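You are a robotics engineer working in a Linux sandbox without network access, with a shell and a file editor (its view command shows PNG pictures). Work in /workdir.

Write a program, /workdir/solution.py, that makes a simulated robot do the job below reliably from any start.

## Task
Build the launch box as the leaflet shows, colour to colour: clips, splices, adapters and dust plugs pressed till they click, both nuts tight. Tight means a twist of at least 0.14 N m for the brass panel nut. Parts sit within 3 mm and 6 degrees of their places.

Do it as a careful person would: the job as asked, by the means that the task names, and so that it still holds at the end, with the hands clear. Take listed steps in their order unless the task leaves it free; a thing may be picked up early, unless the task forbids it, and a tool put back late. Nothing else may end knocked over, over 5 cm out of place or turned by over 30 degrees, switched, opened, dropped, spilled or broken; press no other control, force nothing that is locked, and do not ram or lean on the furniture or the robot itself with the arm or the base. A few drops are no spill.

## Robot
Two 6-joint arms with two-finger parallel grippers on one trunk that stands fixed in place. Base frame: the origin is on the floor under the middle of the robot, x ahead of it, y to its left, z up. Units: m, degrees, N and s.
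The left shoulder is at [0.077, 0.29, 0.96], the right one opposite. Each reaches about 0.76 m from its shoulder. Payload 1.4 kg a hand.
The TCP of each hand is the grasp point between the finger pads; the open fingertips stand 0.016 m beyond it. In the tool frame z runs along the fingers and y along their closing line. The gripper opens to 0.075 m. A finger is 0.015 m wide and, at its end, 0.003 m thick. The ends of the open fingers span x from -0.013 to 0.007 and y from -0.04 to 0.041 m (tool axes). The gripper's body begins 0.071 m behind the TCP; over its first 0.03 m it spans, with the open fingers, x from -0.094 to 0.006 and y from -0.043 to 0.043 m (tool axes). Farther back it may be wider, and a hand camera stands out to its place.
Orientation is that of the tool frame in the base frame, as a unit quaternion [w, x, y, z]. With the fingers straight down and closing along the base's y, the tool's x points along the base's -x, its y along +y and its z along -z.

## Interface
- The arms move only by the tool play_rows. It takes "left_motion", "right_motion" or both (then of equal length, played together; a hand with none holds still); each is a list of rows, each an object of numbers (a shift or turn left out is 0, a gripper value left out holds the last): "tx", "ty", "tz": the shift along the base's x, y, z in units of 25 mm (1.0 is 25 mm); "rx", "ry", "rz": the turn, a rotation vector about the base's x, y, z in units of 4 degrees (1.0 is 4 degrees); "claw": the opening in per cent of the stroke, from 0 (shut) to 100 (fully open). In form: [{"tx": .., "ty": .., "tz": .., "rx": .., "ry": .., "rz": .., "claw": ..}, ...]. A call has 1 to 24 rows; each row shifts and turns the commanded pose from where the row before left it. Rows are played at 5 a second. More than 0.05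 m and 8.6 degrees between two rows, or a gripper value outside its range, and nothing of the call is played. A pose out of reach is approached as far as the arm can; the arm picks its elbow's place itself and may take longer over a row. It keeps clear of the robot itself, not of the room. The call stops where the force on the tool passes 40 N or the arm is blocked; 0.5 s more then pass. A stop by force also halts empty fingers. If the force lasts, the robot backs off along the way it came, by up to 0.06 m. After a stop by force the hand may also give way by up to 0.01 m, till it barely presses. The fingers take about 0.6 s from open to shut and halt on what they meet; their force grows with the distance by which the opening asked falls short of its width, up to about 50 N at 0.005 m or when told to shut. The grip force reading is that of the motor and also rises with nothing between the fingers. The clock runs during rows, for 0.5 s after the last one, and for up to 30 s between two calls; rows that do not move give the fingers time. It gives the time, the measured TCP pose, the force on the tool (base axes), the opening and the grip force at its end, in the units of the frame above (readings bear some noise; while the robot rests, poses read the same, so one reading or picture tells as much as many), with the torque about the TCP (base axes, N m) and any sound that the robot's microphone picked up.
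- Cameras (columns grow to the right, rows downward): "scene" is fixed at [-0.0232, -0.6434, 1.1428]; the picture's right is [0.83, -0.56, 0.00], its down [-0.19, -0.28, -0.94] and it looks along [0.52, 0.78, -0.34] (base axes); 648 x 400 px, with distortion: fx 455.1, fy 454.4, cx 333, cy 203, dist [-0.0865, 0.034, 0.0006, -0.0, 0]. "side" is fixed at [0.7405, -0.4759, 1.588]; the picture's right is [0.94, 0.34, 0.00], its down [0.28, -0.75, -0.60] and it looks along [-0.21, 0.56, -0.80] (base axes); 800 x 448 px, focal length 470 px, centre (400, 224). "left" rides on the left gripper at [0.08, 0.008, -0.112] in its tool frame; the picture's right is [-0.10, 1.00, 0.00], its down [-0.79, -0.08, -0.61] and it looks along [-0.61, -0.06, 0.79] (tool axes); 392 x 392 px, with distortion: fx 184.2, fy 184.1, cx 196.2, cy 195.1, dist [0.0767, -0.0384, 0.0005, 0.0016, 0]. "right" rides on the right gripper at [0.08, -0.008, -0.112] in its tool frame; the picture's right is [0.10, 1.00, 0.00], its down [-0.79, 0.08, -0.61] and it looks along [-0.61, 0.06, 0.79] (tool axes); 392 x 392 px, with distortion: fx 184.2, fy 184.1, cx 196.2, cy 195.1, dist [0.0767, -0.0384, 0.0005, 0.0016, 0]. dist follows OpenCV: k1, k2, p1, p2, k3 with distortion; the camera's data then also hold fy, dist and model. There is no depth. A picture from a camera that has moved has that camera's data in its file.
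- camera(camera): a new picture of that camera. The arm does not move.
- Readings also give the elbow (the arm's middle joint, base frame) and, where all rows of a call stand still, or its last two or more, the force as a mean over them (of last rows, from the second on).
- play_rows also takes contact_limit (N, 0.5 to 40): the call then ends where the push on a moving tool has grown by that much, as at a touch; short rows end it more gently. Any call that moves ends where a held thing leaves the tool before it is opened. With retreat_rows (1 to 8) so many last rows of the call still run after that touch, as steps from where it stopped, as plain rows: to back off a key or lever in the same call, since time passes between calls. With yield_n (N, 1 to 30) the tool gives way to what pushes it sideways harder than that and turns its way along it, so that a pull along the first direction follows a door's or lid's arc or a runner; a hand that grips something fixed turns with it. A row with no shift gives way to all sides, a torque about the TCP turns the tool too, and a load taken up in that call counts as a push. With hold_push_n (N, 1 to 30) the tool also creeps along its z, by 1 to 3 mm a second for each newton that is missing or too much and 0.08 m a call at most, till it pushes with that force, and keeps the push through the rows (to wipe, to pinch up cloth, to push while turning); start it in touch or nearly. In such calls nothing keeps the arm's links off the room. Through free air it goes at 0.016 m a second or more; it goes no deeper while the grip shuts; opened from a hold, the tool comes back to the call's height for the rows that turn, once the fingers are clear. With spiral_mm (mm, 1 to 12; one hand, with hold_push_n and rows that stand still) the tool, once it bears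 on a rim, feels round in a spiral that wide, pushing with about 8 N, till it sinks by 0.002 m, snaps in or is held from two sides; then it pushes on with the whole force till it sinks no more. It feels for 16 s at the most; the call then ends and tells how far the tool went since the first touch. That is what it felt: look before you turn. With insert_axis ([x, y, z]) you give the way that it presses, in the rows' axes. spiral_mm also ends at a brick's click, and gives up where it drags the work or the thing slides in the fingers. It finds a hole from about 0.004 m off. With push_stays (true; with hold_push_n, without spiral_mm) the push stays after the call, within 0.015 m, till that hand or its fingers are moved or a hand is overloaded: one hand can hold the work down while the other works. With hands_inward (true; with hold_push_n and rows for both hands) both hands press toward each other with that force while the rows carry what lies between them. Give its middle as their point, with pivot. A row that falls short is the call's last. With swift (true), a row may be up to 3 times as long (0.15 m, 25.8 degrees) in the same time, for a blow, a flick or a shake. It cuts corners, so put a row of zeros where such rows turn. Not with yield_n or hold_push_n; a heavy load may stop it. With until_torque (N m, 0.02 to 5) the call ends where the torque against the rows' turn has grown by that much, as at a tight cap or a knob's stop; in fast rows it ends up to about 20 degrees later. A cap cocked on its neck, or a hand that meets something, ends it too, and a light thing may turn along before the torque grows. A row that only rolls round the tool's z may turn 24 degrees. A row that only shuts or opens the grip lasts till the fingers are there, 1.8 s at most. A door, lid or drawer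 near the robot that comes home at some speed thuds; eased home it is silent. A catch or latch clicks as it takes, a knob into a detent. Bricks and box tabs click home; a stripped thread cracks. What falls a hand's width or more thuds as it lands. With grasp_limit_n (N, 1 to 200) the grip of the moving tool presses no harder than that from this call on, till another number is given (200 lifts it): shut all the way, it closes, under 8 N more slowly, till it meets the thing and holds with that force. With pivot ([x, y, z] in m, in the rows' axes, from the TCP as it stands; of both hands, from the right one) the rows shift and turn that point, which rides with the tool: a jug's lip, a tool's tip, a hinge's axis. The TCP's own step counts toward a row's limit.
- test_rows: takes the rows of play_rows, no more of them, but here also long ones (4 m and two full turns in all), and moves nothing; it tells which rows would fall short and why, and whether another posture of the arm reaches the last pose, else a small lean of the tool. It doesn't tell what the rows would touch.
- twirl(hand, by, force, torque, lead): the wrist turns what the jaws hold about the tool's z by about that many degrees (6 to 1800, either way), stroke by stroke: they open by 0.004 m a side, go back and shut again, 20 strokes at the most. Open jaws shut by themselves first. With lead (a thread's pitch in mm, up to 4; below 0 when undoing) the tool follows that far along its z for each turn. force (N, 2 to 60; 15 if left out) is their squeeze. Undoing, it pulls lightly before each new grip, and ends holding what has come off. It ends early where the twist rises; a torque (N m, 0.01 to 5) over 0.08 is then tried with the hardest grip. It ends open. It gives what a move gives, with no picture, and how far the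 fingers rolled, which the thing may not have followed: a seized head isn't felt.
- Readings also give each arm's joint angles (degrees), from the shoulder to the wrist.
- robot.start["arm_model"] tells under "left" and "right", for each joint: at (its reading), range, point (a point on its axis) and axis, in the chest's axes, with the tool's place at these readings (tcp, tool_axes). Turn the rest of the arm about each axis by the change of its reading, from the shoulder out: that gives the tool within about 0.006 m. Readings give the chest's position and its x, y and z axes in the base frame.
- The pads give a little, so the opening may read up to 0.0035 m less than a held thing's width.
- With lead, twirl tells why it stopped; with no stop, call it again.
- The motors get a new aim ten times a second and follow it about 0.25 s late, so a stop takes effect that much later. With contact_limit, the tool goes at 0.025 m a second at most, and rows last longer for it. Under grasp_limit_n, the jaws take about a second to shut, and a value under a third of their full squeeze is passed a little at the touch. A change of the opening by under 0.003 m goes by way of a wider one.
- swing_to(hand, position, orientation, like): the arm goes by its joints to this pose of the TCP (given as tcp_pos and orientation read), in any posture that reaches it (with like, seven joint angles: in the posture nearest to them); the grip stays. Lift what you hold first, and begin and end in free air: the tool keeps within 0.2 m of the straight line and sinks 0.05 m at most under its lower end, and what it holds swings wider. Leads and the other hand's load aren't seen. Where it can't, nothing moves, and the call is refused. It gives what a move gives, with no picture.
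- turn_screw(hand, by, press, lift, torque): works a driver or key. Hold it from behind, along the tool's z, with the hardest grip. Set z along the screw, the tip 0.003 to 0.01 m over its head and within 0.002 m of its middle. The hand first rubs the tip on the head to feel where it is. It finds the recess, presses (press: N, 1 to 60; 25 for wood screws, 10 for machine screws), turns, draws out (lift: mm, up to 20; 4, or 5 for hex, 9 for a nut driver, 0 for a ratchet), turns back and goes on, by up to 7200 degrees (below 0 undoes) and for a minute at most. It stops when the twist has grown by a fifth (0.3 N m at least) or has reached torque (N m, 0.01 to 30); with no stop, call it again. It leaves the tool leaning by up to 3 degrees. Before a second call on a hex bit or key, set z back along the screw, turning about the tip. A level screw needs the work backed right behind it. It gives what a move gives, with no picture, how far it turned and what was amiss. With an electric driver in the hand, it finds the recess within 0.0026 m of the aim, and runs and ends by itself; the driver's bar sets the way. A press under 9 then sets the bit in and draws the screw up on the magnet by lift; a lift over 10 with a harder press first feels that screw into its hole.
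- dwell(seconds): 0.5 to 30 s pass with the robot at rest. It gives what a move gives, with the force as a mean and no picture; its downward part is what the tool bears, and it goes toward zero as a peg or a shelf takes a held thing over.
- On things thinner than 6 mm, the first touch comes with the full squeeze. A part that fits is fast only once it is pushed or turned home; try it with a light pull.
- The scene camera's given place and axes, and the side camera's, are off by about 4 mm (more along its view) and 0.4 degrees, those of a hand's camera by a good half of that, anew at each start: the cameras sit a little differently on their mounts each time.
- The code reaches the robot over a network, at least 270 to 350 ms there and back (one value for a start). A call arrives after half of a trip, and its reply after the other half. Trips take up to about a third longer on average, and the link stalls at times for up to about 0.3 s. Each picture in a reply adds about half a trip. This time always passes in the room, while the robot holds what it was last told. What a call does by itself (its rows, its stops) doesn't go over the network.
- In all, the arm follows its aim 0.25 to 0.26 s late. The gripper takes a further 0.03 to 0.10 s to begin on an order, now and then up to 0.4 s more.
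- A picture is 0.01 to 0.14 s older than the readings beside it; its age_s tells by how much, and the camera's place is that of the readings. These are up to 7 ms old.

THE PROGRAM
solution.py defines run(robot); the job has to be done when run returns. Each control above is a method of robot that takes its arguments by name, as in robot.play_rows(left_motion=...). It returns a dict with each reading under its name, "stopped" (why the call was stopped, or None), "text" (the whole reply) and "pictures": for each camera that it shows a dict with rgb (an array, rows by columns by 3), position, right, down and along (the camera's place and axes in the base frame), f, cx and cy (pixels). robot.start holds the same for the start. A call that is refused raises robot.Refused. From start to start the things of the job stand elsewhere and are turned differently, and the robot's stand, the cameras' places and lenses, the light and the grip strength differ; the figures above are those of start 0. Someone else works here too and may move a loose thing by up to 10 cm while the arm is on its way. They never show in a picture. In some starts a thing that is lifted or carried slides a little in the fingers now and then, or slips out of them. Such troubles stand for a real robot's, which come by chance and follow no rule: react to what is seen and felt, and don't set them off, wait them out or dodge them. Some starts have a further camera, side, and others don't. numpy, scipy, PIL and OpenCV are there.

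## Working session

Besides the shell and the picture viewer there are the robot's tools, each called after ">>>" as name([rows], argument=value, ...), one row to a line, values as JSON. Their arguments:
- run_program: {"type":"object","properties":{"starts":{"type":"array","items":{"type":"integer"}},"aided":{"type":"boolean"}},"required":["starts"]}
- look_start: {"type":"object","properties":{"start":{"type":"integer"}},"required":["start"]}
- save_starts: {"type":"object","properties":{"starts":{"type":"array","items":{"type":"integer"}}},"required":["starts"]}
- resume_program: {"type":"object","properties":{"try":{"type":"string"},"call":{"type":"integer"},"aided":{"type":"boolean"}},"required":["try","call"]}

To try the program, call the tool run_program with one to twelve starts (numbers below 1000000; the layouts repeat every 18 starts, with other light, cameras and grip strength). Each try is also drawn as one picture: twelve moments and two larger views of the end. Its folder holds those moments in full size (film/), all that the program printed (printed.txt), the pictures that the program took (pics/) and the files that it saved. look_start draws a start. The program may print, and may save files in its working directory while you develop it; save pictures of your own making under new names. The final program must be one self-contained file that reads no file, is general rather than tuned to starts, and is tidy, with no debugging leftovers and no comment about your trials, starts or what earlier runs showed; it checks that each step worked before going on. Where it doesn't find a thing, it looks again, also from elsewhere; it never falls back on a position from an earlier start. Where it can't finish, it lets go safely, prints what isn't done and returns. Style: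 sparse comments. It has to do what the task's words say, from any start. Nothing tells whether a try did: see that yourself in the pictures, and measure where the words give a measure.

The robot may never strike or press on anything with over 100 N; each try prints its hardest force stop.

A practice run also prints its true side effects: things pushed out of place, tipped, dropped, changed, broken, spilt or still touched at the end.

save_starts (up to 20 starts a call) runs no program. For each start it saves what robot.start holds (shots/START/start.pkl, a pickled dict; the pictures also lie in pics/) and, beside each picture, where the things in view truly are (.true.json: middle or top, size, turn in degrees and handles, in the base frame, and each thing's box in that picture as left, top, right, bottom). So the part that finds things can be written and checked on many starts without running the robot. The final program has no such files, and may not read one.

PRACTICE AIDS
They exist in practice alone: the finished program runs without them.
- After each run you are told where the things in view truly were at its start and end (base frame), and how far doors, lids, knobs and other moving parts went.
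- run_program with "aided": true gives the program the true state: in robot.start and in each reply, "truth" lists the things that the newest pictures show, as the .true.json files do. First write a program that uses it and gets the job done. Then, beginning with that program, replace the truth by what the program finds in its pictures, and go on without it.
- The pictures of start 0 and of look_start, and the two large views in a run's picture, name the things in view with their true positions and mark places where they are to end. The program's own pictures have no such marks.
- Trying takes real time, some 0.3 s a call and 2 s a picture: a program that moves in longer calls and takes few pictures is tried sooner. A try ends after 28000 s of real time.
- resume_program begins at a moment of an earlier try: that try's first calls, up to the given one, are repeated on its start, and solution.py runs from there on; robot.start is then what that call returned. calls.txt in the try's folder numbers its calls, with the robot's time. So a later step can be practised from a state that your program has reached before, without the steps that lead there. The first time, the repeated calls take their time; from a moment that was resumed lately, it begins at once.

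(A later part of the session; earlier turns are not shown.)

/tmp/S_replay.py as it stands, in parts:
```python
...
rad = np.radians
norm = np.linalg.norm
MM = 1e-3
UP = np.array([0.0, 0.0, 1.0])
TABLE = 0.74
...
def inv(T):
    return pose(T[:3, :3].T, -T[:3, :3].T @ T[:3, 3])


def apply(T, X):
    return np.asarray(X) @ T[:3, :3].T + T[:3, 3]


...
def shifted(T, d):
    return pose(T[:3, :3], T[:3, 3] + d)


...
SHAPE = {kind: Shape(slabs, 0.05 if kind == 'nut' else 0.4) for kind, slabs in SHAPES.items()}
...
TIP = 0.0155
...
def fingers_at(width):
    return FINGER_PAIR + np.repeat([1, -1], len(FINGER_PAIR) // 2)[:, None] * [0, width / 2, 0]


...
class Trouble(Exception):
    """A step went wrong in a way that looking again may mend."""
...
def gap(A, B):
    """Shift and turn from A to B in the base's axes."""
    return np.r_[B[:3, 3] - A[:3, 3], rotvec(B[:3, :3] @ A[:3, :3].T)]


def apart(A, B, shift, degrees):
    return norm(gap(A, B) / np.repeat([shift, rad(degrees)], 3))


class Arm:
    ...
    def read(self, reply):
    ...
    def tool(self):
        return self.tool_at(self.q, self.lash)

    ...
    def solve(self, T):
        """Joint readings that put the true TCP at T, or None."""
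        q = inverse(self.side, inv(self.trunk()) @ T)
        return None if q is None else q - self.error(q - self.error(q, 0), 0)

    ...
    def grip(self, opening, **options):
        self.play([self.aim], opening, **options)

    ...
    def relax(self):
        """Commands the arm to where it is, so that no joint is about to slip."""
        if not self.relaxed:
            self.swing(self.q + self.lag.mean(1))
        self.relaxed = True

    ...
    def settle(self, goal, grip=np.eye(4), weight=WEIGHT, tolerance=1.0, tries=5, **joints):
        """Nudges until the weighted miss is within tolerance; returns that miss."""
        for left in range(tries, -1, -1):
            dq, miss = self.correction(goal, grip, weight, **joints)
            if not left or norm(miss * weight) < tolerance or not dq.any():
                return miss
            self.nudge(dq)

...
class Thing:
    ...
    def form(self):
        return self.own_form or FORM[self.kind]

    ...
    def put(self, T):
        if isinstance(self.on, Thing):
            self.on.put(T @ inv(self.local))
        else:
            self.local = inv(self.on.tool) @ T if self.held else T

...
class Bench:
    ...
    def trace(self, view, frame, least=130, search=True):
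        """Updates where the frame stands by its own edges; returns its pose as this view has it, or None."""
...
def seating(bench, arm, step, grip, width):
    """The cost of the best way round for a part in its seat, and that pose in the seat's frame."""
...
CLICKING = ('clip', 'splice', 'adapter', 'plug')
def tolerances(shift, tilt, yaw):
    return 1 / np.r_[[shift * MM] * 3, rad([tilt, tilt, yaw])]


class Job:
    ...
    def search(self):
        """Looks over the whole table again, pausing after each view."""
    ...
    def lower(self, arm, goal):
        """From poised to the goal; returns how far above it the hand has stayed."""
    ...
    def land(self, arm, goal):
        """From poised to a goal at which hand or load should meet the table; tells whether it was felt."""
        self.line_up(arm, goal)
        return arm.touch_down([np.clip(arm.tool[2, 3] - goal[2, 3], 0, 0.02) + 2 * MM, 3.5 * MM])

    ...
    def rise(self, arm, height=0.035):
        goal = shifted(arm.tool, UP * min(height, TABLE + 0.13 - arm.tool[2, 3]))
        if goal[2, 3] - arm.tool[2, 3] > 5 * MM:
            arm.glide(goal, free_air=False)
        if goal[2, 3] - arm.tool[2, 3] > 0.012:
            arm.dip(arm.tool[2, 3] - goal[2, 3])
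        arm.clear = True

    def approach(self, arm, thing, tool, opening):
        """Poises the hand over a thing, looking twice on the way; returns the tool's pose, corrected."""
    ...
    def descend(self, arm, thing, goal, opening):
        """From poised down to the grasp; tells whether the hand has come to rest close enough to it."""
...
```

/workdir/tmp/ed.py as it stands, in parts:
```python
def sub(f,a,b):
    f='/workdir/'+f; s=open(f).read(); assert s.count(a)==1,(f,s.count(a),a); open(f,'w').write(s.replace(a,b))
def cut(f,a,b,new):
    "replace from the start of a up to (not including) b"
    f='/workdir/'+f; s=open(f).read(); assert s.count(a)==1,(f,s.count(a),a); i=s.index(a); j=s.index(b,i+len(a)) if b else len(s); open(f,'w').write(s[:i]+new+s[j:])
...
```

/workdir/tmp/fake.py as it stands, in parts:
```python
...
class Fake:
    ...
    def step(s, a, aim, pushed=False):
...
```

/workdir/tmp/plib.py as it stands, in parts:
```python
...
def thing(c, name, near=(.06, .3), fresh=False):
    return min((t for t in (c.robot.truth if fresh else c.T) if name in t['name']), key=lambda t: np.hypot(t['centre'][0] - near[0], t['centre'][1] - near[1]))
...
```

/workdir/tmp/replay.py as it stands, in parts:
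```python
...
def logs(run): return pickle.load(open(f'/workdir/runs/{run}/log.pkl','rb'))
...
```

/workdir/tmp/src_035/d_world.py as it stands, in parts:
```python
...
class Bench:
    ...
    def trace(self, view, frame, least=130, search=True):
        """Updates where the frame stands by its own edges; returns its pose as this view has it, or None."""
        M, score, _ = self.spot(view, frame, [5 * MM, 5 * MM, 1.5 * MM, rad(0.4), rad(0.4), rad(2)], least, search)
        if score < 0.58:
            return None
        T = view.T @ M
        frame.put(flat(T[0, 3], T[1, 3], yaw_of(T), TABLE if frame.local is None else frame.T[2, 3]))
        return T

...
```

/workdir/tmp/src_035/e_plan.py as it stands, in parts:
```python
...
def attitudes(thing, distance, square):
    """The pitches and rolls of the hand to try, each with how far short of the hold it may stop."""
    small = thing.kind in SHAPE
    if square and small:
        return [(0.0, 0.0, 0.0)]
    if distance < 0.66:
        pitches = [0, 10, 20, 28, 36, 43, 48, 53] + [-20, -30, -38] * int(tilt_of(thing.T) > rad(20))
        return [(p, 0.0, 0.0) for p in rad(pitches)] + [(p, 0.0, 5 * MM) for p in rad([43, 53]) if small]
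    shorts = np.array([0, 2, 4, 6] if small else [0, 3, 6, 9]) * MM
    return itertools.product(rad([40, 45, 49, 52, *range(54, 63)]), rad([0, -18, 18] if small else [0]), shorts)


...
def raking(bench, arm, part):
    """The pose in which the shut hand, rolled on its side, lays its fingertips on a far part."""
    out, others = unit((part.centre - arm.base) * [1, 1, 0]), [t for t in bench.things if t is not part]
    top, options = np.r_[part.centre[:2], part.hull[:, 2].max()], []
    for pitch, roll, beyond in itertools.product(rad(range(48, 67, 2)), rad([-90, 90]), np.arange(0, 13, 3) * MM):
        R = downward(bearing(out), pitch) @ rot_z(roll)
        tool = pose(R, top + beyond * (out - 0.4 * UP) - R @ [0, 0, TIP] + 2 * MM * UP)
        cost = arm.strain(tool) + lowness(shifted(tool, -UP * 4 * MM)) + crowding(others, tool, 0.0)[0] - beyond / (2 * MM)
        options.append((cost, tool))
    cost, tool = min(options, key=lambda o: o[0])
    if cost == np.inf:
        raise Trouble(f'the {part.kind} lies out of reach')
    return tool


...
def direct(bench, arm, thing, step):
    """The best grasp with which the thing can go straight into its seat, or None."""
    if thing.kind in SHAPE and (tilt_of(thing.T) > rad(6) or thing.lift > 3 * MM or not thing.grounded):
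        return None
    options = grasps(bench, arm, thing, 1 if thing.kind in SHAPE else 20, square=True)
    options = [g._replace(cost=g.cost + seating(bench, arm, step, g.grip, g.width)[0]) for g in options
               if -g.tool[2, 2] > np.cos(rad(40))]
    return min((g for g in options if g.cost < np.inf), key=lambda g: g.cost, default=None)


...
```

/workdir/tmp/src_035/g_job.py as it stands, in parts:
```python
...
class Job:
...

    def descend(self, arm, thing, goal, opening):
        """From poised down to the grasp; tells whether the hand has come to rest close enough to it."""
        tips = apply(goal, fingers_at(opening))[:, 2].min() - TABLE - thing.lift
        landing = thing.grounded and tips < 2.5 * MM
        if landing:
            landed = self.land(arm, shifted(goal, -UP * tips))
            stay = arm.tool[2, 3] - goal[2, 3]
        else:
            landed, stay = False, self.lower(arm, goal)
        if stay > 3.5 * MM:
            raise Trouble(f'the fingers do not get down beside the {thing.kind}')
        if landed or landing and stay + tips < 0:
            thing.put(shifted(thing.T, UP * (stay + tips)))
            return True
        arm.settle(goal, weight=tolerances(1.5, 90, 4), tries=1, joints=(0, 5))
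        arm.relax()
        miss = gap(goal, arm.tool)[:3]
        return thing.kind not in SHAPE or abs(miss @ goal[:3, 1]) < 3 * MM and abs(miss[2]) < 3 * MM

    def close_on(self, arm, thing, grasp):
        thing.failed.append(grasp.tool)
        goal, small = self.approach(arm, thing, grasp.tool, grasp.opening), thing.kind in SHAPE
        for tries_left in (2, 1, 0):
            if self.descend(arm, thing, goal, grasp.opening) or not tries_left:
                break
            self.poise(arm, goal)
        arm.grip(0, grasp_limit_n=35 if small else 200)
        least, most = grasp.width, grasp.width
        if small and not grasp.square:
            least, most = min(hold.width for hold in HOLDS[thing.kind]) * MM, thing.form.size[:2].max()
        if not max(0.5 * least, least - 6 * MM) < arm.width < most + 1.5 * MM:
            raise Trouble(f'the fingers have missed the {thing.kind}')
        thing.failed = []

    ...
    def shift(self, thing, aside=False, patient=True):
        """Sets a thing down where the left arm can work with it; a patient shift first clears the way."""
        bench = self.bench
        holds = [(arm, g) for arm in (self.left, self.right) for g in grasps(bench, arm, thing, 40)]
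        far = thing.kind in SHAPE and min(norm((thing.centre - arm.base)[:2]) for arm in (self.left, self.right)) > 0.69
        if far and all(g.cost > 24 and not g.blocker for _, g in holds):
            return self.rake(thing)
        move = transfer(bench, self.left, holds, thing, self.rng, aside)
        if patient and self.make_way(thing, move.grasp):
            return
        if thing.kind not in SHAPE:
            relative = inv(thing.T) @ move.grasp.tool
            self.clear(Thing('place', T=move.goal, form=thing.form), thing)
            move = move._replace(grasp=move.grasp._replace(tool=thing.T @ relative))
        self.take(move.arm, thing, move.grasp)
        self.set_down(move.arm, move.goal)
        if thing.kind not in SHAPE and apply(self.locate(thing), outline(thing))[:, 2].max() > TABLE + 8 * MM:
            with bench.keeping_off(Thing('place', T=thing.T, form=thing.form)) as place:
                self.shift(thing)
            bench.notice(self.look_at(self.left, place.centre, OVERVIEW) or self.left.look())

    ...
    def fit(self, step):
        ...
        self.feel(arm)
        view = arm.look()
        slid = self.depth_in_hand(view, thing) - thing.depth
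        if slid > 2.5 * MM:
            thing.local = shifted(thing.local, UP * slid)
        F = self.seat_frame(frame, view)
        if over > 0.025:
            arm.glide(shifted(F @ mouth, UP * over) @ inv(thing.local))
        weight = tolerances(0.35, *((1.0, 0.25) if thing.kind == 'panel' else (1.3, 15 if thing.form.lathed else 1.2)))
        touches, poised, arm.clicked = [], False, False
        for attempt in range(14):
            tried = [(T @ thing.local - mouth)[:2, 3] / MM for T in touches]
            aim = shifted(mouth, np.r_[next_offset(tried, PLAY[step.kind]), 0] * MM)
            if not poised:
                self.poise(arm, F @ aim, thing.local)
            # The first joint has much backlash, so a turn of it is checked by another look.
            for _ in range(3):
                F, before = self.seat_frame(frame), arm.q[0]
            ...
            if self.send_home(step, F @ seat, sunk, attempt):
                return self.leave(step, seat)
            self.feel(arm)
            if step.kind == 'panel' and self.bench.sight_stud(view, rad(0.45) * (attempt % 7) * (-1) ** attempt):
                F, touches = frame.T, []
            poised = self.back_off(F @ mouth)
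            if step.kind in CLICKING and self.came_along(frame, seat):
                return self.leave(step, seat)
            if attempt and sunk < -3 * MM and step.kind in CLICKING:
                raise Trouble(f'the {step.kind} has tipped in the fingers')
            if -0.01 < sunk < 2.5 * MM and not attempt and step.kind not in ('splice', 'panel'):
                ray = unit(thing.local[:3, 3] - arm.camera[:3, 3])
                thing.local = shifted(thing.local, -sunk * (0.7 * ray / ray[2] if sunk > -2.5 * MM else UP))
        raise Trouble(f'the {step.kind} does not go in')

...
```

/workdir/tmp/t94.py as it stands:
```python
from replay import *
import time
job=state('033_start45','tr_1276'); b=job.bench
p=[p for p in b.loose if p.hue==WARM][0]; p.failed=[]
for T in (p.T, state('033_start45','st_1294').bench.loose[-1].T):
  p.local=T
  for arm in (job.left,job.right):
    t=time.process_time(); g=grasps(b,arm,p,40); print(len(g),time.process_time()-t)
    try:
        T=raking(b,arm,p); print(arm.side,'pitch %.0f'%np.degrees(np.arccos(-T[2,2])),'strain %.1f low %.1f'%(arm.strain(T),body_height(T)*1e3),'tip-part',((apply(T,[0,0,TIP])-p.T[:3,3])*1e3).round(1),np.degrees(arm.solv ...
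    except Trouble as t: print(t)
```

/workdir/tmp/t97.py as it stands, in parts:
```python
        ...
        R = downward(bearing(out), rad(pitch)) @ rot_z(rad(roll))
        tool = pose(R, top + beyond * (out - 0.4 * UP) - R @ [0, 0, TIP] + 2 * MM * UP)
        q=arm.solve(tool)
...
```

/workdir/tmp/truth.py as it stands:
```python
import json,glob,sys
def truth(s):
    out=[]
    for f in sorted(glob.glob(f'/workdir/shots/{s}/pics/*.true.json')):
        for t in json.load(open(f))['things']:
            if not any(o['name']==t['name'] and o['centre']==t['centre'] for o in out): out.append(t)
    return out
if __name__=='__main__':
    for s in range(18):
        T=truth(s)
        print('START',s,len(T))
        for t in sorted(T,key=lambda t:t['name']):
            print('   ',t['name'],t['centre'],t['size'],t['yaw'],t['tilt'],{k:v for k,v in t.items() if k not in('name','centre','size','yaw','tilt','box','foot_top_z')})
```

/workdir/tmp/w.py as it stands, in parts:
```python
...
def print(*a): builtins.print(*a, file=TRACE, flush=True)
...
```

```bash
cd /workdir/tmp; cat > t99.py <<'E'
from replay import *
import re
rows=[]
for d in sorted(glob.glob('/workdir/runs/03[135]_start*')):
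    run=d.split('/')[-1]
    try: L=logs(run)
    except Exception: continue
    tr=[l for l in open(d+'/trace.txt').read().split('\n') if 'weak' not in l and '  ! ' not in l]
    for i,line in enumerate(tr):
        m=re.match(r'\s*\d+ #(\d+)\s+take (\w+) (\w+)/.*G\(c(\S+) p(\d+)',line)
        if not m: continue
        n=int(m[1]); ok='width' in tr[i+1]; why='' if ok else tr[i+1][14:50]
        nxt=tr[i+2] if ok else ''
        k=0
        if ' fit ' in nxt:
            for l2 in tr[i+3:]:
                if 'touch' in l2: k+=1
                elif re.match(r'\s*\d+ #',l2) or 'Trying' in l2: break
        s=[l for l in L if l['n']>n and l['tag'].endswith('sight')][:2]
        if not s: continue
        g=[float(x) for x in re.search(r'\[(.*)\]',tr[i+1])[1].split()] if ok else None
        rows.append((np.degrees(s[-1]['q'][2]),int(m[5]),m[3],float(m[4]),ok,why,k,g))
pickle.dump(rows,open('/tmp/rows.pkl','wb'))
for name,sel in (('pitch0 small',lambda r:r[1]==0 and r[2] not in('panel','case')),('pitched small',lambda r:r[1]>0 and r[2] not in('panel','case')),('frames',lambda r:r[2] in('panel','case'))):
    print(name)
    for a,b in ((0,28),(28,34),(34,40),(40,48),(48,60),(60,80),(80,110),(110,180)):
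        R=[r for r in rows if sel(r) and a<=r[0]<b]
        if not R: continue
        G=np.array([r[7] for r in R if r[7]]); K=[r[6] for r in R if r[6]]
        print('  J3 %d-%d n %d fail %d  cost %.1f  grip rms'%(a,b,len(R),sum(not r[4] for r in R),np.mean([r[3] for r in R])),G[:,:3].std(0) if len(G) else '', 'touches %.1f'%np.mean(K) if K else '', [r[5][:24] for r in R if not r[4]][:6])
E
python3 t99.py
```

```text
pitch0 small
  J3 0-28 n 4 fail 2  cost 8.6  grip rms [0.02 0.24 1.76] touches 1.0 ['the fingers do not get d', 'the plug is not where it']
  J3 28-34 n 6 fail 2  cost 10.2  grip rms [0.72 0.86 2.18] touches 4.5 ['the fingers do not get d', 'the fingers do not get d']
  J3 34-40 n 11 fail 0  cost 6.4  grip rms [0.55 0.65 2.5 ] touches 1.1 []
  J3 40-48 n 10 fail 1  cost 3.6  grip rms [0.9  0.41 2.52] touches 1.0 ['the fingers have missed ']
  J3 48-60 n 25 fail 2  cost 2.6  grip rms [1.17 0.48 1.68] touches 1.4 ['the fingers have missed ', 'the left arm stopped: st']
  J3 60-80 n 92 fail 1  cost 3.3  grip rms [1.11 0.56 1.76] touches 1.4 ['the fingers have missed ']
  J3 80-110 n 401 fail 14  cost 2.8  grip rms [1.08 0.58 1.23] touches 1.4 ['the left arm stopped: st', 'the fingers have missed ', 'the fingers have missed ', 'the fingers have missed ', 'the fingers have missed ', ' fingers have missed the']
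  J3 110-180 n 32 fail 2  cost 2.2  grip rms [0.96 0.4  0.79] touches 1.3 ['the left arm stopped: st', 'the splice is not where ']
pitched small
  J3 0-28 n 3 fail 2  cost 15.8  grip rms [0. 0. 0.]  ['the fingers have missed ', 'the fingers have missed ']
  J3 28-34 n 7 fail 3  cost 12.2  grip rms [1.95 1.03 0.79]  ['the left arm stopped: st', 'the fingers do not get d', 'the fingers do not get d']
  J3 34-40 n 9 fail 3  cost 9.6  grip rms [1.24 1.03 1.06]  ['the fingers have missed ', 'the fingers do not get d', 'the fingers have missed ']
  J3 40-48 n 43 fail 7  cost 4.3  grip rms [1.56 0.95 2.01]  ['the splice is not where ', 'the fingers do not get d', 'the plug is not where it', 'the fingers do not get d', 'the fingers do not get d', 'the fingers do not get d']
  J3 48-60 n 92 fail 2  cost 2.2  grip rms [1.57 0.75 2.24]  ['the fingers have missed ', 'the fingers do not get d']
  J3 60-80 n 45 fail 3  cost 1.9  grip rms [1.62 0.83 1.86]  ['the fingers have missed ', 'the fingers do not get d', 'the fingers have missed ']
  J3 80-110 n 51 fail 13  cost 2.6  grip rms [1.04 0.97 1.42]  ['the fingers have missed ', 'the fingers have missed ', 'the fingers have missed ', 'the nut is not where it ', 'the right arm stopped: s', 'the fingers do not get d']
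  J3 110-180 n 53 fail 3  cost 1.4  grip rms [1.08 0.93 1.  ]  ['swing_to was refused: it', 'the fingers have missed ', 'the splice is not where ']
frames
  J3 0-28 n 2 fail 1  cost 9.0  grip rms [0. 0. 0.] touches 2.0 ['the left arm stopped: st']
  J3 28-34 n 7 fail 2  cost 9.6  grip rms [1.27 0.6  2.56] touches 1.0 ['the fingers do not get d', 'the fingers do not get d']
  J3 34-40 n 2 fail 0  cost 4.8  grip rms [0.03 0.4  0.4 ] touches 1.0 []
  J3 40-48 n 12 fail 0  cost 4.6  grip rms [0.75 0.27 2.24] touches 2.4 []
  J3 48-60 n 16 fail 0  cost 3.1  grip rms [1.07 0.54 1.57] touches 1.5 []
  J3 60-80 n 37 fail 1  cost 1.5  grip rms [1.04 0.79 1.85] touches 4.7 ['the case has slipped out']
  J3 80-110 n 8 fail 0  cost 0.4  grip rms [0.62 0.42 0.79]  []
```

```bash
cd /workdir/tmp; cat > e1.py <<'E'
from ed import *
cut(G, "    def descend(self, arm, thing, goal, opening):", "        arm.grip(0, grasp_limit_n=35 if small else 200)", '''    def descend(self, arm, thing, goal, opening):
        """From poised down to the grasp; returns by how much the hand has missed it, inf if it is held up."""
        tips = apply(goal, fingers_at(opening))[:, 2].min() - TABLE - thing.lift
        landing = thing.grounded and tips < 2.5 * MM
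        if landing:
            landed = self.land(arm, shifted(goal, -UP * tips))
            stay = arm.tool[2, 3] - goal[2, 3]
        else:
            landed, stay = False, self.lower(arm, goal)
        if stay > 3.5 * MM:
            return np.inf
        if landed or landing and stay + tips < 0:
            thing.put(shifted(thing.T, UP * (stay + tips)))
            return 0.0
        arm.settle(goal, weight=tolerances(1.5, 90, 4), tries=1, joints=(0, 5))
        arm.relax()
        miss = gap(goal, arm.tool)[:3]
        return max(abs(miss @ goal[:3, 1]), abs(miss[2])) if thing.kind in SHAPE else 0.0

    def close_on(self, arm, thing, grasp):
        thing.failed.append(grasp.tool)
        relative, small = inv(thing.T) @ grasp.tool, thing.kind in SHAPE
        for tolerance in (3 * MM, 3 * MM, 8 * MM):
            goal = self.approach(arm, thing, thing.T @ relative, grasp.opening)
            if self.descend(arm, thing, goal, grasp.opening) < tolerance:
                break
            self.rise(arm)
        else:
            raise Trouble(f'the fingers do not get down beside the {thing.kind}')
''')
sub(G, """        far = thing.kind in SHAPE and min(norm((thing.centre - arm.base)[:2]) for arm in (self.left, self.right)) > 0.69
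        if far and all(g.cost > 24 and not g.blocker for _, g in holds):
""", """        reach = min(norm((thing.centre - arm.base)[:2]) for arm in (self.left, self.right))
        if thing.kind in SHAPE and (reach > 0.719 or reach > 0.69 and all(g.cost > 24 and not g.blocker for _, g in holds)):
""")
sub(G, "(1.3, 15 if thing.form.lathed else 1.2)", "(1.3, 5 if thing.form.lathed else 1.2)")
sub(G, "touches, poised, arm.clicked = [], False, False", "touches, deep, poised, arm.clicked = [], 0, False, False")
sub(G, """            if attempt and sunk < -3 * MM and step.kind in CLICKING:
                raise Trouble(f'the {step.kind} has tipped in the fingers')
""", """            deep += sunk > 0.7 * entry
            if step.kind in CLICKING and (attempt and sunk < -3 * MM or deep > 3):
                raise Trouble(f'the {step.kind} sits badly in the fingers')
""")
sub(D, """        if score < 0.58:
            return None
        T = view.T @ M
        frame.put(""", """        T = view.T @ M if score > 0.45 else None
        if T is None or score < 0.58 and (frame.local is None or apart(frame.T, T, 6 * MM, 2) > 1):
            return None
        frame.put(""")
sub(E, "        return [(0.0, 0.0, 0.0)]\n", "        return [(0.0, 0.0, 1.8 * MM * (thing.kind == 'splice'))]\n")
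sub(E, "np.arange(0, 13, 3) * MM):", "np.arange(-6, 13, 3) * MM):")
sub(E, "top + beyond * (out - 0.4 * UP) - R @ [0, 0, TIP] + 2 * MM * UP)", "top + beyond * out + (2 * MM - 0.4 * max(beyond, 0)) * UP - R @ [0, 0, TIP])")
sub(E, """    options = [g._replace(cost=g.cost + seating(bench, arm, step, g.grip, g.width)[0]) for g in options
               if -g.tool[2, 2] > np.cos(rad(40))]
""", """    least_bend = rad(35) if thing.kind in SHAPE and thing.origin is None else 0
    options = [g._replace(cost=g.cost + seating(bench, arm, step, g.grip, g.width)[0]) for g in options
               if -g.tool[2, 2] > np.cos(rad(40)) and arm.solve(g.tool)[2] > least_bend]
""")
E
python3 e1.py; cat ed.py; cd ..; diff -r tmp/src_035 src | head -150
```

```text
def sub(f,a,b):
    f='/workdir/'+f; s=open(f).read(); assert s.count(a)==1,(f,s.count(a),a); open(f,'w').write(s.replace(a,b))
def cut(f,a,b,new):
    "replace from the start of a up to (not including) b"
    f='/workdir/'+f; s=open(f).read(); assert s.count(a)==1,(f,s.count(a),a); i=s.index(a); j=s.index(b,i+len(a)) if b else len(s); open(f,'w').write(s[:i]+new+s[j:])
A,B,C,D,E,G='src/a_geom.py src/b_vision.py src/c_arm.py src/d_world.py src/e_plan.py src/g_job.py'.split()
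diff -r tmp/src_035/d_world.py src/d_world.py
226c226,227
<         if score < 0.58:
---
>         T = view.T @ M if score > 0.45 else None
>         if T is None or score < 0.58 and (frame.local is None or apart(frame.T, T, 6 * MM, 2) > 1):
228d228
<         T = view.T @ M
diff -r tmp/src_035/e_plan.py src/e_plan.py
163c163
<         return [(0.0, 0.0, 0.0)]
---
>         return [(0.0, 0.0, 1.8 * MM * (thing.kind == 'splice'))]
227c227
<     for pitch, roll, beyond in itertools.product(rad(range(48, 67, 2)), rad([-90, 90]), np.arange(0, 13, 3) * MM):
---
>     for pitch, roll, beyond in itertools.product(rad(range(48, 67, 2)), rad([-90, 90]), np.arange(-6, 13, 3) * MM):
229c229
<         tool = pose(R, top + beyond * (out - 0.4 * UP) - R @ [0, 0, TIP] + 2 * MM * UP)
---
>         tool = pose(R, top + beyond * out + (2 * MM - 0.4 * max(beyond, 0)) * UP - R @ [0, 0, TIP])
274a275
>     least_bend = rad(35) if thing.kind in SHAPE and thing.origin is None else 0
276c277
<                if -g.tool[2, 2] > np.cos(rad(40))]
---
>                if -g.tool[2, 2] > np.cos(rad(40)) and arm.solve(g.tool)[2] > least_bend]
diff -r tmp/src_035/g_job.py src/g_job.py
224c224
<         """From poised down to the grasp; tells whether the hand has come to rest close enough to it."""
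---
>         """From poised down to the grasp; returns by how much the hand has missed it, inf if it is held up."""
233c233
<             raise Trouble(f'the fingers do not get down beside the {thing.kind}')
---
>             return np.inf
236c236
<             return True
---
>             return 0.0
240c240
<         return thing.kind not in SHAPE or abs(miss @ goal[:3, 1]) < 3 * MM and abs(miss[2]) < 3 * MM
---
>         return max(abs(miss @ goal[:3, 1]), abs(miss[2])) if thing.kind in SHAPE else 0.0
244,246c244,247
<         goal, small = self.approach(arm, thing, grasp.tool, grasp.opening), thing.kind in SHAPE
<         for tries_left in (2, 1, 0):
<             if self.descend(arm, thing, goal, grasp.opening) or not tries_left:
---
>         relative, small = inv(thing.T) @ grasp.tool, thing.kind in SHAPE
>         for tolerance in (3 * MM, 3 * MM, 8 * MM):
>             goal = self.approach(arm, thing, thing.T @ relative, grasp.opening)
>             if self.descend(arm, thing, goal, grasp.opening) < tolerance:
248c249,251
<             self.poise(arm, goal)
---
>             self.rise(arm)
>         else:
>             raise Trouble(f'the fingers do not get down beside the {thing.kind}')
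336,337c339,340
<         far = thing.kind in SHAPE and min(norm((thing.centre - arm.base)[:2]) for arm in (self.left, self.right)) > 0.69
<         if far and all(g.cost > 24 and not g.blocker for _, g in holds):
---
>         reach = min(norm((thing.centre - arm.base)[:2]) for arm in (self.left, self.right))
>         if thing.kind in SHAPE and (reach > 0.719 or reach > 0.69 and all(g.cost > 24 and not g.blocker for _, g in holds)):
466,467c469,470
<         weight = tolerances(0.35, *((1.0, 0.25) if thing.kind == 'panel' else (1.3, 15 if thing.form.lathed else 1.2)))
<         touches, poised, arm.clicked = [], False, False
---
>         weight = tolerances(0.35, *((1.0, 0.25) if thing.kind == 'panel' else (1.3, 5 if thing.form.lathed else 1.2)))
>         touches, deep, poised, arm.clicked = [], 0, False, False
493,494c496,498
<             if attempt and sunk < -3 * MM and step.kind in CLICKING:
<                 raise Trouble(f'the {step.kind} has tipped in the fingers')
---
>             deep += sunk > 0.7 * entry
>             if step.kind in CLICKING and (attempt and sunk < -3 * MM or deep > 3):
>                 raise Trouble(f'the {step.kind} sits badly in the fingers')
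```

```bash
cd /workdir/tmp; cat > e2.py <<'E'
from ed import *
sub(G, """        if thing.kind in SHAPE and (reach > 0.719 or reach > 0.69 and all(g.cost > 24 and not g.blocker for _, g in holds)):
""", """        bearable = 24 if reach < 0.719 else 7
        if thing.kind in SHAPE and reach > 0.69 and all(g.cost > bearable and not g.blocker for _, g in holds):
""")
E
python3 e2.py; python3 t94.py; cat ../mk.sh; cat ../src/a_geom.py; sed -n 1,268p ../src/b_vision.py
```

```text
10 0.12576709499999994
left pitch 62 strain 1.8 low 14.6 tip-part [11.  -4.8 17.5] [-20.  87.  38.  -7.   4. -86.]
0 0.12685557600000008
right pitch 64 strain 3.3 low 12.5 tip-part [ 8.2  3.8 18.7] [21. 91. 31. -5. -2. 87.]
0 0.11003909700000003
left pitch 60 strain 2.9 low 11.2 tip-part [13.9  5.4  3.1] [-18.  90.  32.  -2.   4. -86.]
0 0.00023809100000016237
right pitch 66 strain 4.2 low 6.2 tip-part [-2.6  7.1  7.9] [22. 94. 28. -7. -2. 87.]
#!/bin/bash
# usage: mk.sh extra files...
cd /workdir; python3 - "$@" <<'P'
import sys,glob
fs=sorted(glob.glob('src/[a-h]_*.py'))+sys.argv[1:]
open('solution.py','w').write('\n\n\n'.join(open(f).read().strip('\n') for f in fs)+'\n')
P
python3 -m py_compile solution.py && wc -l solution.py
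"""Builds the launch box: spools, hub clips, splices, panel, nuts, adapters, dust plugs.

The arms calibrate themselves on the case, bring it within upright reach and then fit each part
with an upright hand, aimed by what the hand camera sees of both the part and its seat.
"""
import contextlib
import itertools
import re
from collections import namedtuple

import cv2
import numpy as np
from scipy.spatial import ConvexHull
from scipy.spatial.transform import Rotation

rad = np.radians
norm = np.linalg.norm
MM = 1e-3
UP = np.array([0.0, 0.0, 1.0])
TABLE = 0.74
SIGN = {'left': -1, 'right': 1}


# ---------------------------------------------------------------- geometry

def rot_x(a):
    c, s = np.cos(a), np.sin(a)
    return np.array([[1, 0, 0], [0, c, -s], [0, s, c]])


def rot_y(a):
    c, s = np.cos(a), np.sin(a)
    return np.array([[c, 0, s], [0, 1, 0], [-s, 0, c]])


def rot_z(a):
    c, s = np.cos(a), np.sin(a)
    return np.array([[c, -s, 0], [s, c, 0], [0, 0, 1]])


def rot(v):
    return cv2.Rodrigues(np.array(v, float))[0]


def rotvec(R):
    return Rotation.from_matrix(R).as_rotvec()


def unit(v):
    return v / (norm(v, axis=-1, keepdims=True) + 1e-12)


def wrap(a, period=2 * np.pi):
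    return (a + period / 2) % period - period / 2


def pose(R=None, p=(0, 0, 0)):
    T = np.eye(4)
    T[:3, 3] = p
    if R is not None:
        T[:3, :3] = R
    return T


def flat(x, y, yaw, z=TABLE):
    return pose(rot_z(yaw), (x, y, z))


def inv(T):
    return pose(T[:3, :3].T, -T[:3, :3].T @ T[:3, 3])


def apply(T, X):
    return np.asarray(X) @ T[:3, :3].T + T[:3, 3]


def twist(v):
    return pose(rot(v[3:]), v[:3])


def untwist(T):
    return np.r_[T[:3, 3], rotvec(T[:3, :3])]


def shifted(T, d):
    return pose(T[:3, :3], T[:3, 3] + d)


def turned(T, v, about):
    """T turned by the rotation vector v about a point, both in T's parent frame."""
    return pose(rot(v) @ T[:3, :3], about + rot(v) @ (T[:3, 3] - about))


def yaw_of(T):
    return np.arctan2(T[1, 0], T[0, 0])


def bearing(v):
    return np.arctan2(v[1], v[0])


def tilt_of(T):
    return np.arccos(np.clip(T[2, 2], -1, 1))


def aligning(a, b):
    """The least rotation vector that takes direction a to b."""
    c = np.cross(a, b)
    return unit(c) * np.arctan2(norm(c), np.dot(a, b))


def jacobian(f, x, step):
    y = f(x)
    return y, np.column_stack([(f(x + e * step) - y) / step for e in np.eye(len(x))])


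# ---------------------------------------------------------------- kinematics

TOOL = np.array([0.044, 0.0, 0.1663])
UPPER, FORE, FORE_RISE, WRIST = 0.264, 0.245, 0.06, 0.0739
Q_LOW, Q_HIGH = rad([-110, -40, 19, -88, -88, -118]), rad([110, 118, 170, 88, 88, 118])


def shoulder(side):
    return np.array([0.06, -0.3 * SIGN[side], 0.96])


def chain(side, q):
    """Points on the joint axes, the axes, and the tool's pose."""
    A = rot_z(q[0])
    p0 = shoulder(side)
    p1 = p0 + 0.02 * A[:, 0]
    p2 = p1 + A @ rot_y(q[1]) @ [0, 0, UPPER]
    p3 = p2 + A @ rot_y(q[1] + q[2]) @ [-FORE_RISE, 0, FORE]
    L = A @ rot_y(q[1] + q[2] + q[3])
    p4 = p3 + WRIST * L[:, 2]
    R = L @ rot_x(q[4]) @ rot_z(q[5])
    axes = np.array([UP, A[:, 1], A[:, 1], A[:, 1], L[:, 0], R[:, 2]])
    return np.array([p0, p1, p2, p3, p4, p4]), axes, pose(R, p4 + R @ TOOL)


def forward(side, q):
    return chain(side, q)[2]


def inverse(side, T):
    R = T[:3, :3]
    w = T[:3, 3] - R @ TOOL - shoulder(side)
    q1 = np.arctan2(w[1], w[0])
    M = rot_z(-q1) @ R
    q5 = -np.arcsin(np.clip(M[1, 2], -1, 1))
    pitch = np.arctan2(M[0, 2], M[2, 2]) % (2 * np.pi)
    q6 = yaw_of((rot_y(pitch) @ rot_x(q5)).T @ M)
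    r = np.hypot(w[0], w[1]) - 0.02 - WRIST * np.sin(pitch)
    u = w[2] - WRIST * np.cos(pitch)
    fore = np.hypot(FORE, FORE_RISE)
    c = (r * r + u * u - UPPER ** 2 - fore ** 2) / (2 * UPPER * fore)
    if abs(c) > 1:
        return None
    bend = np.arccos(c)
    q2 = np.arctan2(r, u) - np.arctan2(fore * np.sin(bend), UPPER + fore * c)
    q3 = bend + np.arctan2(FORE_RISE, FORE)
    return np.array([q1, q2, q3, pitch - q2 - q3, q5, q6])


def slack(q):
    """Degrees to the nearest joint limit."""
    return -90.0 if q is None else np.degrees(min((q - Q_LOW).min(), (Q_HIGH - q).min()))


def tool_jacobian(side, q):
    points, axes, T = chain(side, q)
    return np.vstack([np.cross(axes, T[:3, 3] - points).T, axes.T])


def gravity(side, q):
    """Rough torque of the arm's weight on each joint."""
    p, axes, T = chain(side, q)
    centres = np.array([p[0], (p[1] + p[2]) / 2, (p[2] + p[3]) / 2, (p[3] + p[4]) / 2,
                        p[4] + 0.03 * T[:3, 2], p[4] + 0.085 * T[:3, 2]])
    mass = np.array([0, 1.47, 0.98, 0.47, 0.4, 0.7])
    arm = np.cumsum((mass[:, None] * centres)[::-1], 0)[::-1] - np.cumsum(mass[::-1])[::-1, None] * p
    return 9.81 * (axes[:, 1] * arm[:, 0] - axes[:, 0] * arm[:, 1])


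def downward(yaw, pitch=0.0):
    """Fingers down, camera behind them as seen along yaw; pitch swings the fingertips ahead."""
    return rot_z(yaw) @ rot_y(-pitch) @ np.diag([-1.0, 1.0, -1.0])


# ---------------------------------------------------------------- models (sizes in mm)

def box(x, y, z0, z1, dx, dy, colour=''):
    return False, np.array([x, y, (z0 + z1) / 2]) * MM, np.array([dx, dy, z1 - z0]) * MM / 2, colour


def disc(x, y, z0, z1, d, colour=''):
    return (True,) + box(x, y, z0, z1, d, d, colour)[1:]


RGB = dict(table=(95, 98, 104), black=(35, 35, 37), alu=(185, 185, 188), white=(190, 188, 182),
           steel=(150, 150, 155), hole=(60, 60, 64), yellow=(215, 165, 20), orange=(215, 80, 25),
           red=(180, 35, 35), purple=(120, 80, 170), brass=(170, 130, 40),
           blue=(30, 55, 185), green=(40, 130, 55), beige=(200, 170, 115), teal=(45, 155, 165))
HUBS = {'yellow': (-46, 24), 'orange': (46, 24)}
CRADLES = ((-36, -36), (36, -36))
STUDS = ((-88, -14), (88, -14))
PORTS = {'blue': (-54, -38), 'green': (-18, -38), 'beige': (18, -38), 'teal': (54, -38)}
RIM, LEDGE, STUD_TOP, PIN_TOP, PLATE = 54.5, 50.0, 58.0, 38.3, 2.0


def case_solids():
    s = [box(0, 0, 0, 3, 206, 136, 'black'), box(0, -68, 16.5, 39.4, 110.6, 0.05, 'yellow')]
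    for e in (-1, 1):
        s += [box(0, e * 66.5, 0, RIM, 206, 3, 'black'), box(e * 101.5, 0, 0, RIM, 3, 136, 'black')]
    for colour, (x, y) in HUBS.items():
        s += [disc(x, y, 3, 3.3, 40.3, colour), disc(x, y, 3, 27.2, 14.4, colour), disc(x, y, 3, PIN_TOP, 5, 'steel')]
    for x, y in STUDS:
        s += [box(np.sign(x) * 90, y, 0, LEDGE, 20, 20, 'black'), disc(x, y, LEDGE, STUD_TOP, 5, 'steel')]
    for (x0, y), e in itertools.product(CRADLES, (-1, 1)):
        x = x0 + 16.7 * e
        for bx, by, top, dx, dy in ((x, y, 14.2, 11.7, 13.3), (x + 4.6 * e, y, 18.1, 2.5, 13.3),
                                    (x, y - 5.45, 19.5, 11.7, 2.5), (x, y + 5.45, 19.5, 11.7, 2.5)):
            s += [box(bx, by, 3, top, dx, dy, 'black'), box(bx, by, top, top + 0.02, dx, dy, 'white')]
    return s


def panel_solids():
    top, paint = PLATE, PLATE + 0.02
    s = [box(0, 0, 0, top, 198, 128, 'alu'), box(0, 14, 20, 26.5, 65, 13.3, 'black')]
    for colour, (x, y) in PORTS.items():
        s += [box(x, y, top, paint, 14, 11.6, 'hole')]
        s += [box(x, y + 11 * e, top, paint, 28, 6, colour) for e in (-1, 1)]
    for x, y in STUDS:
        s += [disc(x, y, top, paint, 7.2, 'hole'), disc(np.sign(x) * 26, 14, top, 20, 7.6, 'black')]
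    return s


def raised(solids, dz):
    return [(r, c + UP * dz * MM, h, k) for r, c, h, k in solids]


def rings(solid, n=20):
    """The lower and the upper outline of a solid."""
    is_round, c, h, _ = solid
    a = np.linspace(0, 2 * np.pi, n, endpoint=False)
    ring = np.c_[np.cos(a), np.sin(a), 0 * a] * 1.008 if is_round else [[1, -1, 0], [1, 1, 0], [-1, 1, 0], [-1, -1, 0]]
    return c + ring * h - h[2] * UP, c + ring * h + h[2] * UP


# Slabs from the foot up; 'dark' and 'light' mark a hole's mouth and the splice's cap.
SHAPES = {
    'spool': [disc(0, 0, 0, 2, 56), disc(0, 0, 2, 24, 50, 'none'), disc(0, 0, 24, 26, 56),
              disc(0, 0, 26, 26.02, 16, 'none')],
    'clip': [disc(0, 0, 0, 10.4, 23.7), disc(0, 0, 10.4, 11.7, 21.9), disc(0, 0, 0, 0.02, 5.2, 'dark')],
    'splice': [box(0, 0, 0, 4.7, 37.8, 6.1), box(0, 0, 4.7, 6.5, 30, 5.2, 'light')],
    'nut': [disc(0, 0, 0, 1.3, 15.5), disc(0, 0, 1.3, 7, 11), disc(0, 0, 7, 16.5, 21.2), disc(0, 0, 16.5, 17.7, 18.5)],
    'adapter': [box(0, 0, 0, 0.9, 11.6, 9.4), box(0, 0, 0.9, 11.9, 13.2, 10.8), box(0, 0, 11.9, 14.9, 21.7, 10.9),
                box(0, 0, 14.9, 25.8, 13.1, 11.2), box(0, 0, 25, 25.02, 9, 7.2, 'dark')],
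    'plug': [box(0, 0, 0, 8, 9, 7), box(0, 0, 8, 9.5, 13, 10.7), box(0, 0, 9.5, 20.3, 11.3, 5.7)],
}


class Solids:
    """Upright boxes and cylinders in one frame."""

    def __init__(self, solids):
        self.solids = solids
        self.round = np.array([s[0] for s in solids])
        self.lathed = self.round[0]
        self.mid = np.array([s[1] for s in solids])
        self.half = np.array([s[2] for s in solids])
        X = np.vstack([np.vstack(rings(s)) for s in solids])
        self.hull = X[ConvexHull(X).vertices]
        self.size = np.ptp(self.hull, axis=0)
        self.middle = UP * self.hull[:, 2].max() / 2
        self.radius = norm(self.hull - self.middle, axis=1).max()

    def distances(self, X):
        """Signed distance of each point from the nearest solid."""
        d = abs(X[:, None] - self.mid) - self.half
        d[:, self.round, :2] = (norm(X[:, None, :2] - self.mid[self.round, :2], axis=2)
                                - self.half[self.round, 0])[..., None] * [1, 0] - [0, 1]
        return (norm(np.maximum(d, 0), axis=2) + np.minimum(d.max(2), 0)).min(1)

    def cast(self, eye, rays):
        """Distance to and index of the first solid on each ray (-1: none)."""
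        rel = self.mid - eye
        i, k = np.nonzero((rel ** 2).sum(1) - (rays @ rel.T) ** 2 < (self.half ** 2).sum(1))
        d, c, h = np.where(abs(rays[i]) < 1e-9, 1e-9, rays[i]), rel[k], self.half[k]
        near, far = (c - np.sign(d) * h) / d, (c + np.sign(d) * h) / d
        r = self.round[k]
        a, b = (d[r, :2] ** 2).sum(1), (d[r, :2] * c[r, :2]).sum(1)
        q = b * b - a * ((c[r, :2] ** 2).sum(1) - h[r, 0] ** 2)
        root = np.sqrt(np.maximum(q, 0))
        near[r, :2] = np.where(q > 0, (b - root) / a, np.inf)[:, None]
        far[r, :2] = ((b + root) / a)[:, None]
        t = near.max(1)
        hit = np.flatnonzero((t < far.min(1)) & (t > 0))
        hit = hit[np.argsort(-t[hit])]
        dist, index = np.full(len(rays), np.inf), np.full(len(rays), -1)
        dist[i[hit]], index[i[hit]] = t[hit], k[hit]
        return dist, index


class Model(Solids):
    """Case or panel, for edge fitting. The others give no edges but may hide some or lie behind them."""

    def __init__(self, solids, others=()):
        super().__init__([*solids, *others])
        self.own = solids
        self.rgb = np.array([RGB[s[3]] for s in self.solids] + [RGB['table']], float)
        self.paint = [s for s in solids if s[3] in CLASS]
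        self.fixed = self.fixed_edges()

    @staticmethod
    def along(a, b):
        n = int(np.clip(norm(b - a) / 0.0025, 2, 30))
        return np.c_[a + (b - a) * (np.arange(n)[:, None] + 1) / (n + 1), np.tile(unit(b - a), (n, 1))]

    def fixed_edges(self):
        out = []
        for is_round, c, h, _ in self.own:
            ends = [(1,) if v < 1e-4 else (-1, 1) for v in h]
            if is_round:
                a = np.linspace(0, 2 * np.pi, int(np.clip(2500 * h[0], 10, 40)), endpoint=False)
                ring = np.c_[np.cos(a), np.sin(a), 0 * a]
                out += [np.c_[c + h[0] * ring + e * h[2] * UP, np.cross(UP, ring)] for e in ends[2]]
                continue
            for i in np.flatnonzero(h >= MM):
                j, k = (i + 1) % 3, (i + 2) % 3
                E = np.diag(h)
                for m in (c + a * E[j] + b * E[k] for a in ends[j] for b in ends[k]):
                    out.append(self.along(m - E[i], m + E[i]))
        return np.vstack(out)

    def edges(self, eye):
        """Points on the edges with their tangents."""
        out = [self.fixed]
        for is_round, c, h, _ in self.own:
            e = (eye - c)[:2]
            if is_round and h[2] > MM and norm(e) > h[0]:
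                for a in np.arctan2(e[1], e[0]) + np.array([-1, 1]) * np.arccos(h[0] / norm(e)):
                    m = c + h[0] * np.array([np.cos(a), np.sin(a), 0])
                    out.append(self.along(m - h[2] * UP, m + h[2] * UP))
        out = np.vstack(out)
        return out[:, :3], out[:, 3:]


# ---------------------------------------------------------------- pictures

RED, ORANGE, WARM, GREEN, TEAL, BLUE, PURPLE = range(1, 8)
# Hue range in degrees and least saturation of each class; brass, beige and yellow share one.
HUES = {RED: (-20, 9, 0.4), ORANGE: (9, 29, 0.45), WARM: (29, 66, 0.2), GREEN: (100, 150, 0.3),
        TEAL: (165, 205, 0.3), BLUE: (215, 250, 0.5), PURPLE: (255, 295, 0.2)}
CLASS = dict(red=RED, orange=ORANGE, yellow=WARM, brass=WARM, beige=WARM, green=GREEN, teal=TEAL,
             blue=BLUE, purple=PURPLE)


def grown(mask, n):
    return cv2.dilate(np.uint8(mask), np.ones((2 * n + 1, 2 * n + 1), np.uint8)) > 0


def hue_saturation(rgb):
    a, b = rgb @ [0.816, -0.408, -0.408], rgb @ [0, 0.707, -0.707]
    return (np.degrees(np.arctan2(b, a)) + 40) % 360 - 40, np.hypot(a, b) / (rgb.mean(-1) + 6)


def colour_cast(rgb):
    few = rgb[::4, ::4].reshape(-1, 3)
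    grey = few[(hue_saturation(few)[1] < 0.16) & (abs(few.mean(1) - 125) < 65)]
    return np.median(grey / grey.mean(1, keepdims=True), axis=0) if len(grey) > 100 else np.ones(3, np.float32)


def classify(rgb):
    """Each pixel's colour class (0: none)."""
    hue, saturation = hue_saturation(rgb)
    classes = np.zeros(hue.shape, np.uint8)
    for k, (low, high, least) in HUES.items():
        classes[(hue >= low) & (hue < high) & (saturation > least) & (saturation * rgb.mean(-1) > 12)] = k
    return classes


class Blob(namedtuple('Blob', 'hue pixels eye ray angle saturation whole')):
    """A patch of colour; angle is the solid angle that it fills."""

    def at_height(self, z):
        return self.eye + self.ray * (z - self.eye[2]) / min(self.ray[2], -1e-3)

    def miss(self, X):
        return norm(np.cross(self.ray, X - self.eye))

    def slenderness(self):
        narrow, wide = np.linalg.eigvalsh(np.cov(self.pixels.T))
        return np.sqrt(wide / (narrow + 0.1))

    def area(self, X):
        return self.angle * norm(X - self.eye) ** 2


class View:
    """One picture. T is the camera's pose; hand marks the gripper, hidden all that edge fits skip."""

    def __init__(self, pic):
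        self.rgb = np.asarray(pic['rgb'], np.float32)[..., :3]
        self.size = np.array(self.rgb.shape[1::-1])
        self.f = np.array([pic['f'], pic.get('fy') or pic['f']], float)
        self.c = np.array([pic['cx'], pic['cy']], float)
        self.k = np.zeros(5) if pic.get('dist') is None else np.array(pic['dist'], float)
        U, _, Vt = np.linalg.svd(np.column_stack([pic['right'], pic['down'], pic['along']]))
        self.T = pose(U @ Vt, pic['position'])
        self.hand = self.hidden = np.zeros(self.rgb.shape[:2], bool)
        self.cast = colour_cast(self.rgb)
        self.balanced = self.rgb / self.cast
        self.colours = classify(self.balanced)

    def distort(self, n):
        x, y = n[..., 0], n[..., 1]
        r = np.minimum(x * x + y * y, 2.2)
        k1, k2, p1, p2, k3 = self.k
        g = 1 + r * (k1 + r * (k2 + r * k3))
        return np.stack([x * g + 2 * p1 * x * y + p2 * (r + 2 * x * x),
                         y * g + 2 * p2 * x * y + p1 * (r + 2 * y * y)], -1)

    def project(self, X):
        return self.distort(np.clip(X[..., :2] / np.maximum(X[..., 2:], 1e-3), -4, 4)) * self.f + self.c

    def pixel(self, X):
        return self.project(apply(inv(self.T), X))

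    def rays(self, uv):
        d = (np.asarray(uv, float) - self.c) / self.f
        n = d.copy()
        for _ in range(6):
            n += d - self.distort(n)
        return unit(np.concatenate([n, np.ones_like(n[..., :1])], -1))

    def steepness(self, X):
        return unit(self.T[:3, 3] - X)[2]

    def shows(self, uv, margin=3):
        inside = (uv >= margin).all(-1) & (uv <= self.size - 1 - margin).all(-1)
        ij = np.int32(np.clip(uv + 0.5, 0, self.size - 1))
        return inside & ~self.hidden[ij[..., 1], ij[..., 0]]

    def sample(self, uv):
        uv = uv.astype(np.float32)
        return cv2.remap(self.rgb, uv[..., 0], uv[..., 1], cv2.INTER_CUBIC, borderMode=cv2.BORDER_REPLICATE)

    def covered(self, pieces, grow=0):
        """Mask of the convex hulls of sets of points."""
        mask, camera = np.zeros(self.hidden.shape, np.uint8), inv(self.T)
        for X in pieces:
            X = apply(camera, X)
            X = X[X[:, 2] > 0.01]
            if len(X) > 2:
                cv2.fillConvexPoly(mask, cv2.convexHull(np.int32(self.project(X) * 8)), 1, shift=3)
        return grown(mask, grow)
```

```bash
cd /workdir; cat > mk.sh <<'E'
#!/bin/bash
# usage: mk.sh extra files...   (none: the final program, without the tracing hooks)
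cd /workdir; python3 - "$@" <<'P'
import sys,glob,re
fs=sorted(glob.glob('src/[a-h]_*.py'))+sys.argv[1:]
s='\n\n\n'.join(open(f).read().strip('\n') for f in fs)+'\n'
if len(sys.argv)==1:
    s=re.sub(r' +self\.(touched|stroked)\(.*\n','',s)
    s=re.sub(r'    def (touched|stroked)\(self, \*a\):\n        pass\n\n','',s)
    assert 'touched' not in s and 'stroked' not in s
open('solution.py','w').write(s)
P
python3 -m py_compile solution.py && wc -l solution.py
E
./mk.sh; awk 'length>132' solution.py; python3 - <<'E'
import ast,re
s=open('/workdir/solution.py').read(); t=ast.parse(s)
names=[]
for n in ast.walk(t):
    if isinstance(n,(ast.FunctionDef,ast.ClassDef)): names.append(n.name)
for n in t.body:
    if isinstance(n,ast.Assign):
        for x in ast.walk(n.targets[0]):
            if isinstance(x,ast.Name): names.append(x.id)
attrs={n.attr for n in ast.walk(t) if isinstance(n,ast.Attribute) and isinstance(n.ctx,ast.Store)}
loads={n.attr for n in ast.walk(t) if isinstance(n,ast.Attribute) and isinstance(n.ctx,ast.Load)}
print('unused',[n for n in set(names) if len(re.findall(r'\b'+n+r'\b',s))<2]); print('attrs never read',attrs-loads)
for f in ast.walk(t):
    if isinstance(f,ast.FunctionDef):
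        st={n.id for n in ast.walk(f) if isinstance(n,ast.Name) and isinstance(n.ctx,ast.Store)}|{a.arg for a in f.args.args}
        ld={n.id for n in ast.walk(f) if isinstance(n,ast.Name) and isinstance(n.ctx,ast.Load)}
        u=st-ld-{'_','self'}
        if u: print(f.name,u)
E
./mk.sh tmp/dev.py tmp/w.py; export OMP_NUM_THREADS=1 OPENBLAS_NUM_THREADS=1; (cd /tmp/fake9; python3 /workdir/tmp/fake.py 9 > /tmp/f9.txt 2>&1) & (cd /tmp/fake6; python3 /workdir/tmp/fake.py 5 > /tmp/f6.txt 2>&1); wait; for f in /tmp/f9.txt /tmp/f6.txt; do grep -E "Trying|Giving|Not done|Traceback|Error|END|rake|ENOUGH" $f | head -20; tail -3 $f | cut -c1-200; done
```

```text
2587 solution.py
        return norm(arm.correction(mouth, arm.load.local, tolerances(1, 1, 90), (), (1,))[1] / [4 * MM, 4 * MM, 1, 0.04, 0.04, 9]) < 1
unused []
attrs never read {'force'}
2732 solution.py
 1611 #979   rake plug/3(726,3,0.0 y57 t0)
 1649 #999   rake plug/3(727,2,0.0 y49 t0)
 1698 #1021   rake plug/3(726,2,0.0 y50 t0)
 1746 #1043   rake plug/3(727,2,0.0 y51 t0)
 1779 #1060   rake plug/3(727,3,0.0 y57 t0)
 1817 #1080   rake plug/3(726,2,0.0 y49 t0)
 1865 #1102   rake plug/3(726,1,0.0 y49 t0)
 1898 #1119   rake plug/3(728,2,0.0 y53 t0)
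 1935 #1138   rake plug/3(726,2,0.0 y49 t0)
Trying again: the plug does not get within reach.
 1972 #1157   rake plug/3(728,5,0.0 y53 t0)
 2009 #1176   rake plug/3(725,1,0.0 y50 t0)
 2042 #1193   rake plug/3(728,2,0.0 y52 t0)
 2078 #1212   rake plug/3(726,1,0.0 y50 t0)
 2111 #1229   rake plug/3(725,4,0.0 y55 t0)
 2135 #1245   rake plug/3(727,3,0.0 y54 t0)
 2174 #1266   rake plug/3(727,2,0.0 y50 t0)
 2222 #1288   rake plug/3(727,2,0.0 y51 t0)
 2270 #1310   rake plug/3(730,3,0.0 y51 t0)
Trying again: the plug does not get within reach.
END t 3853 calls 2118 cpu 177 pics 580
troubles 6 last beige dust plug
FAKE 9 sim 3854 real 178 pics 580 fitted 15 tight [True, True] hits ['hand in beige plug']
END t 1823 calls 1076 cpu 88 pics 311
END t 1823 calls 1076 cpu 88 pics 311
troubles 0 last teal dust plug
FAKE 5 sim 1823 real 89 pics 311 fitted 17 tight [True, np.False_] hits ['hand in beige adapter']
```

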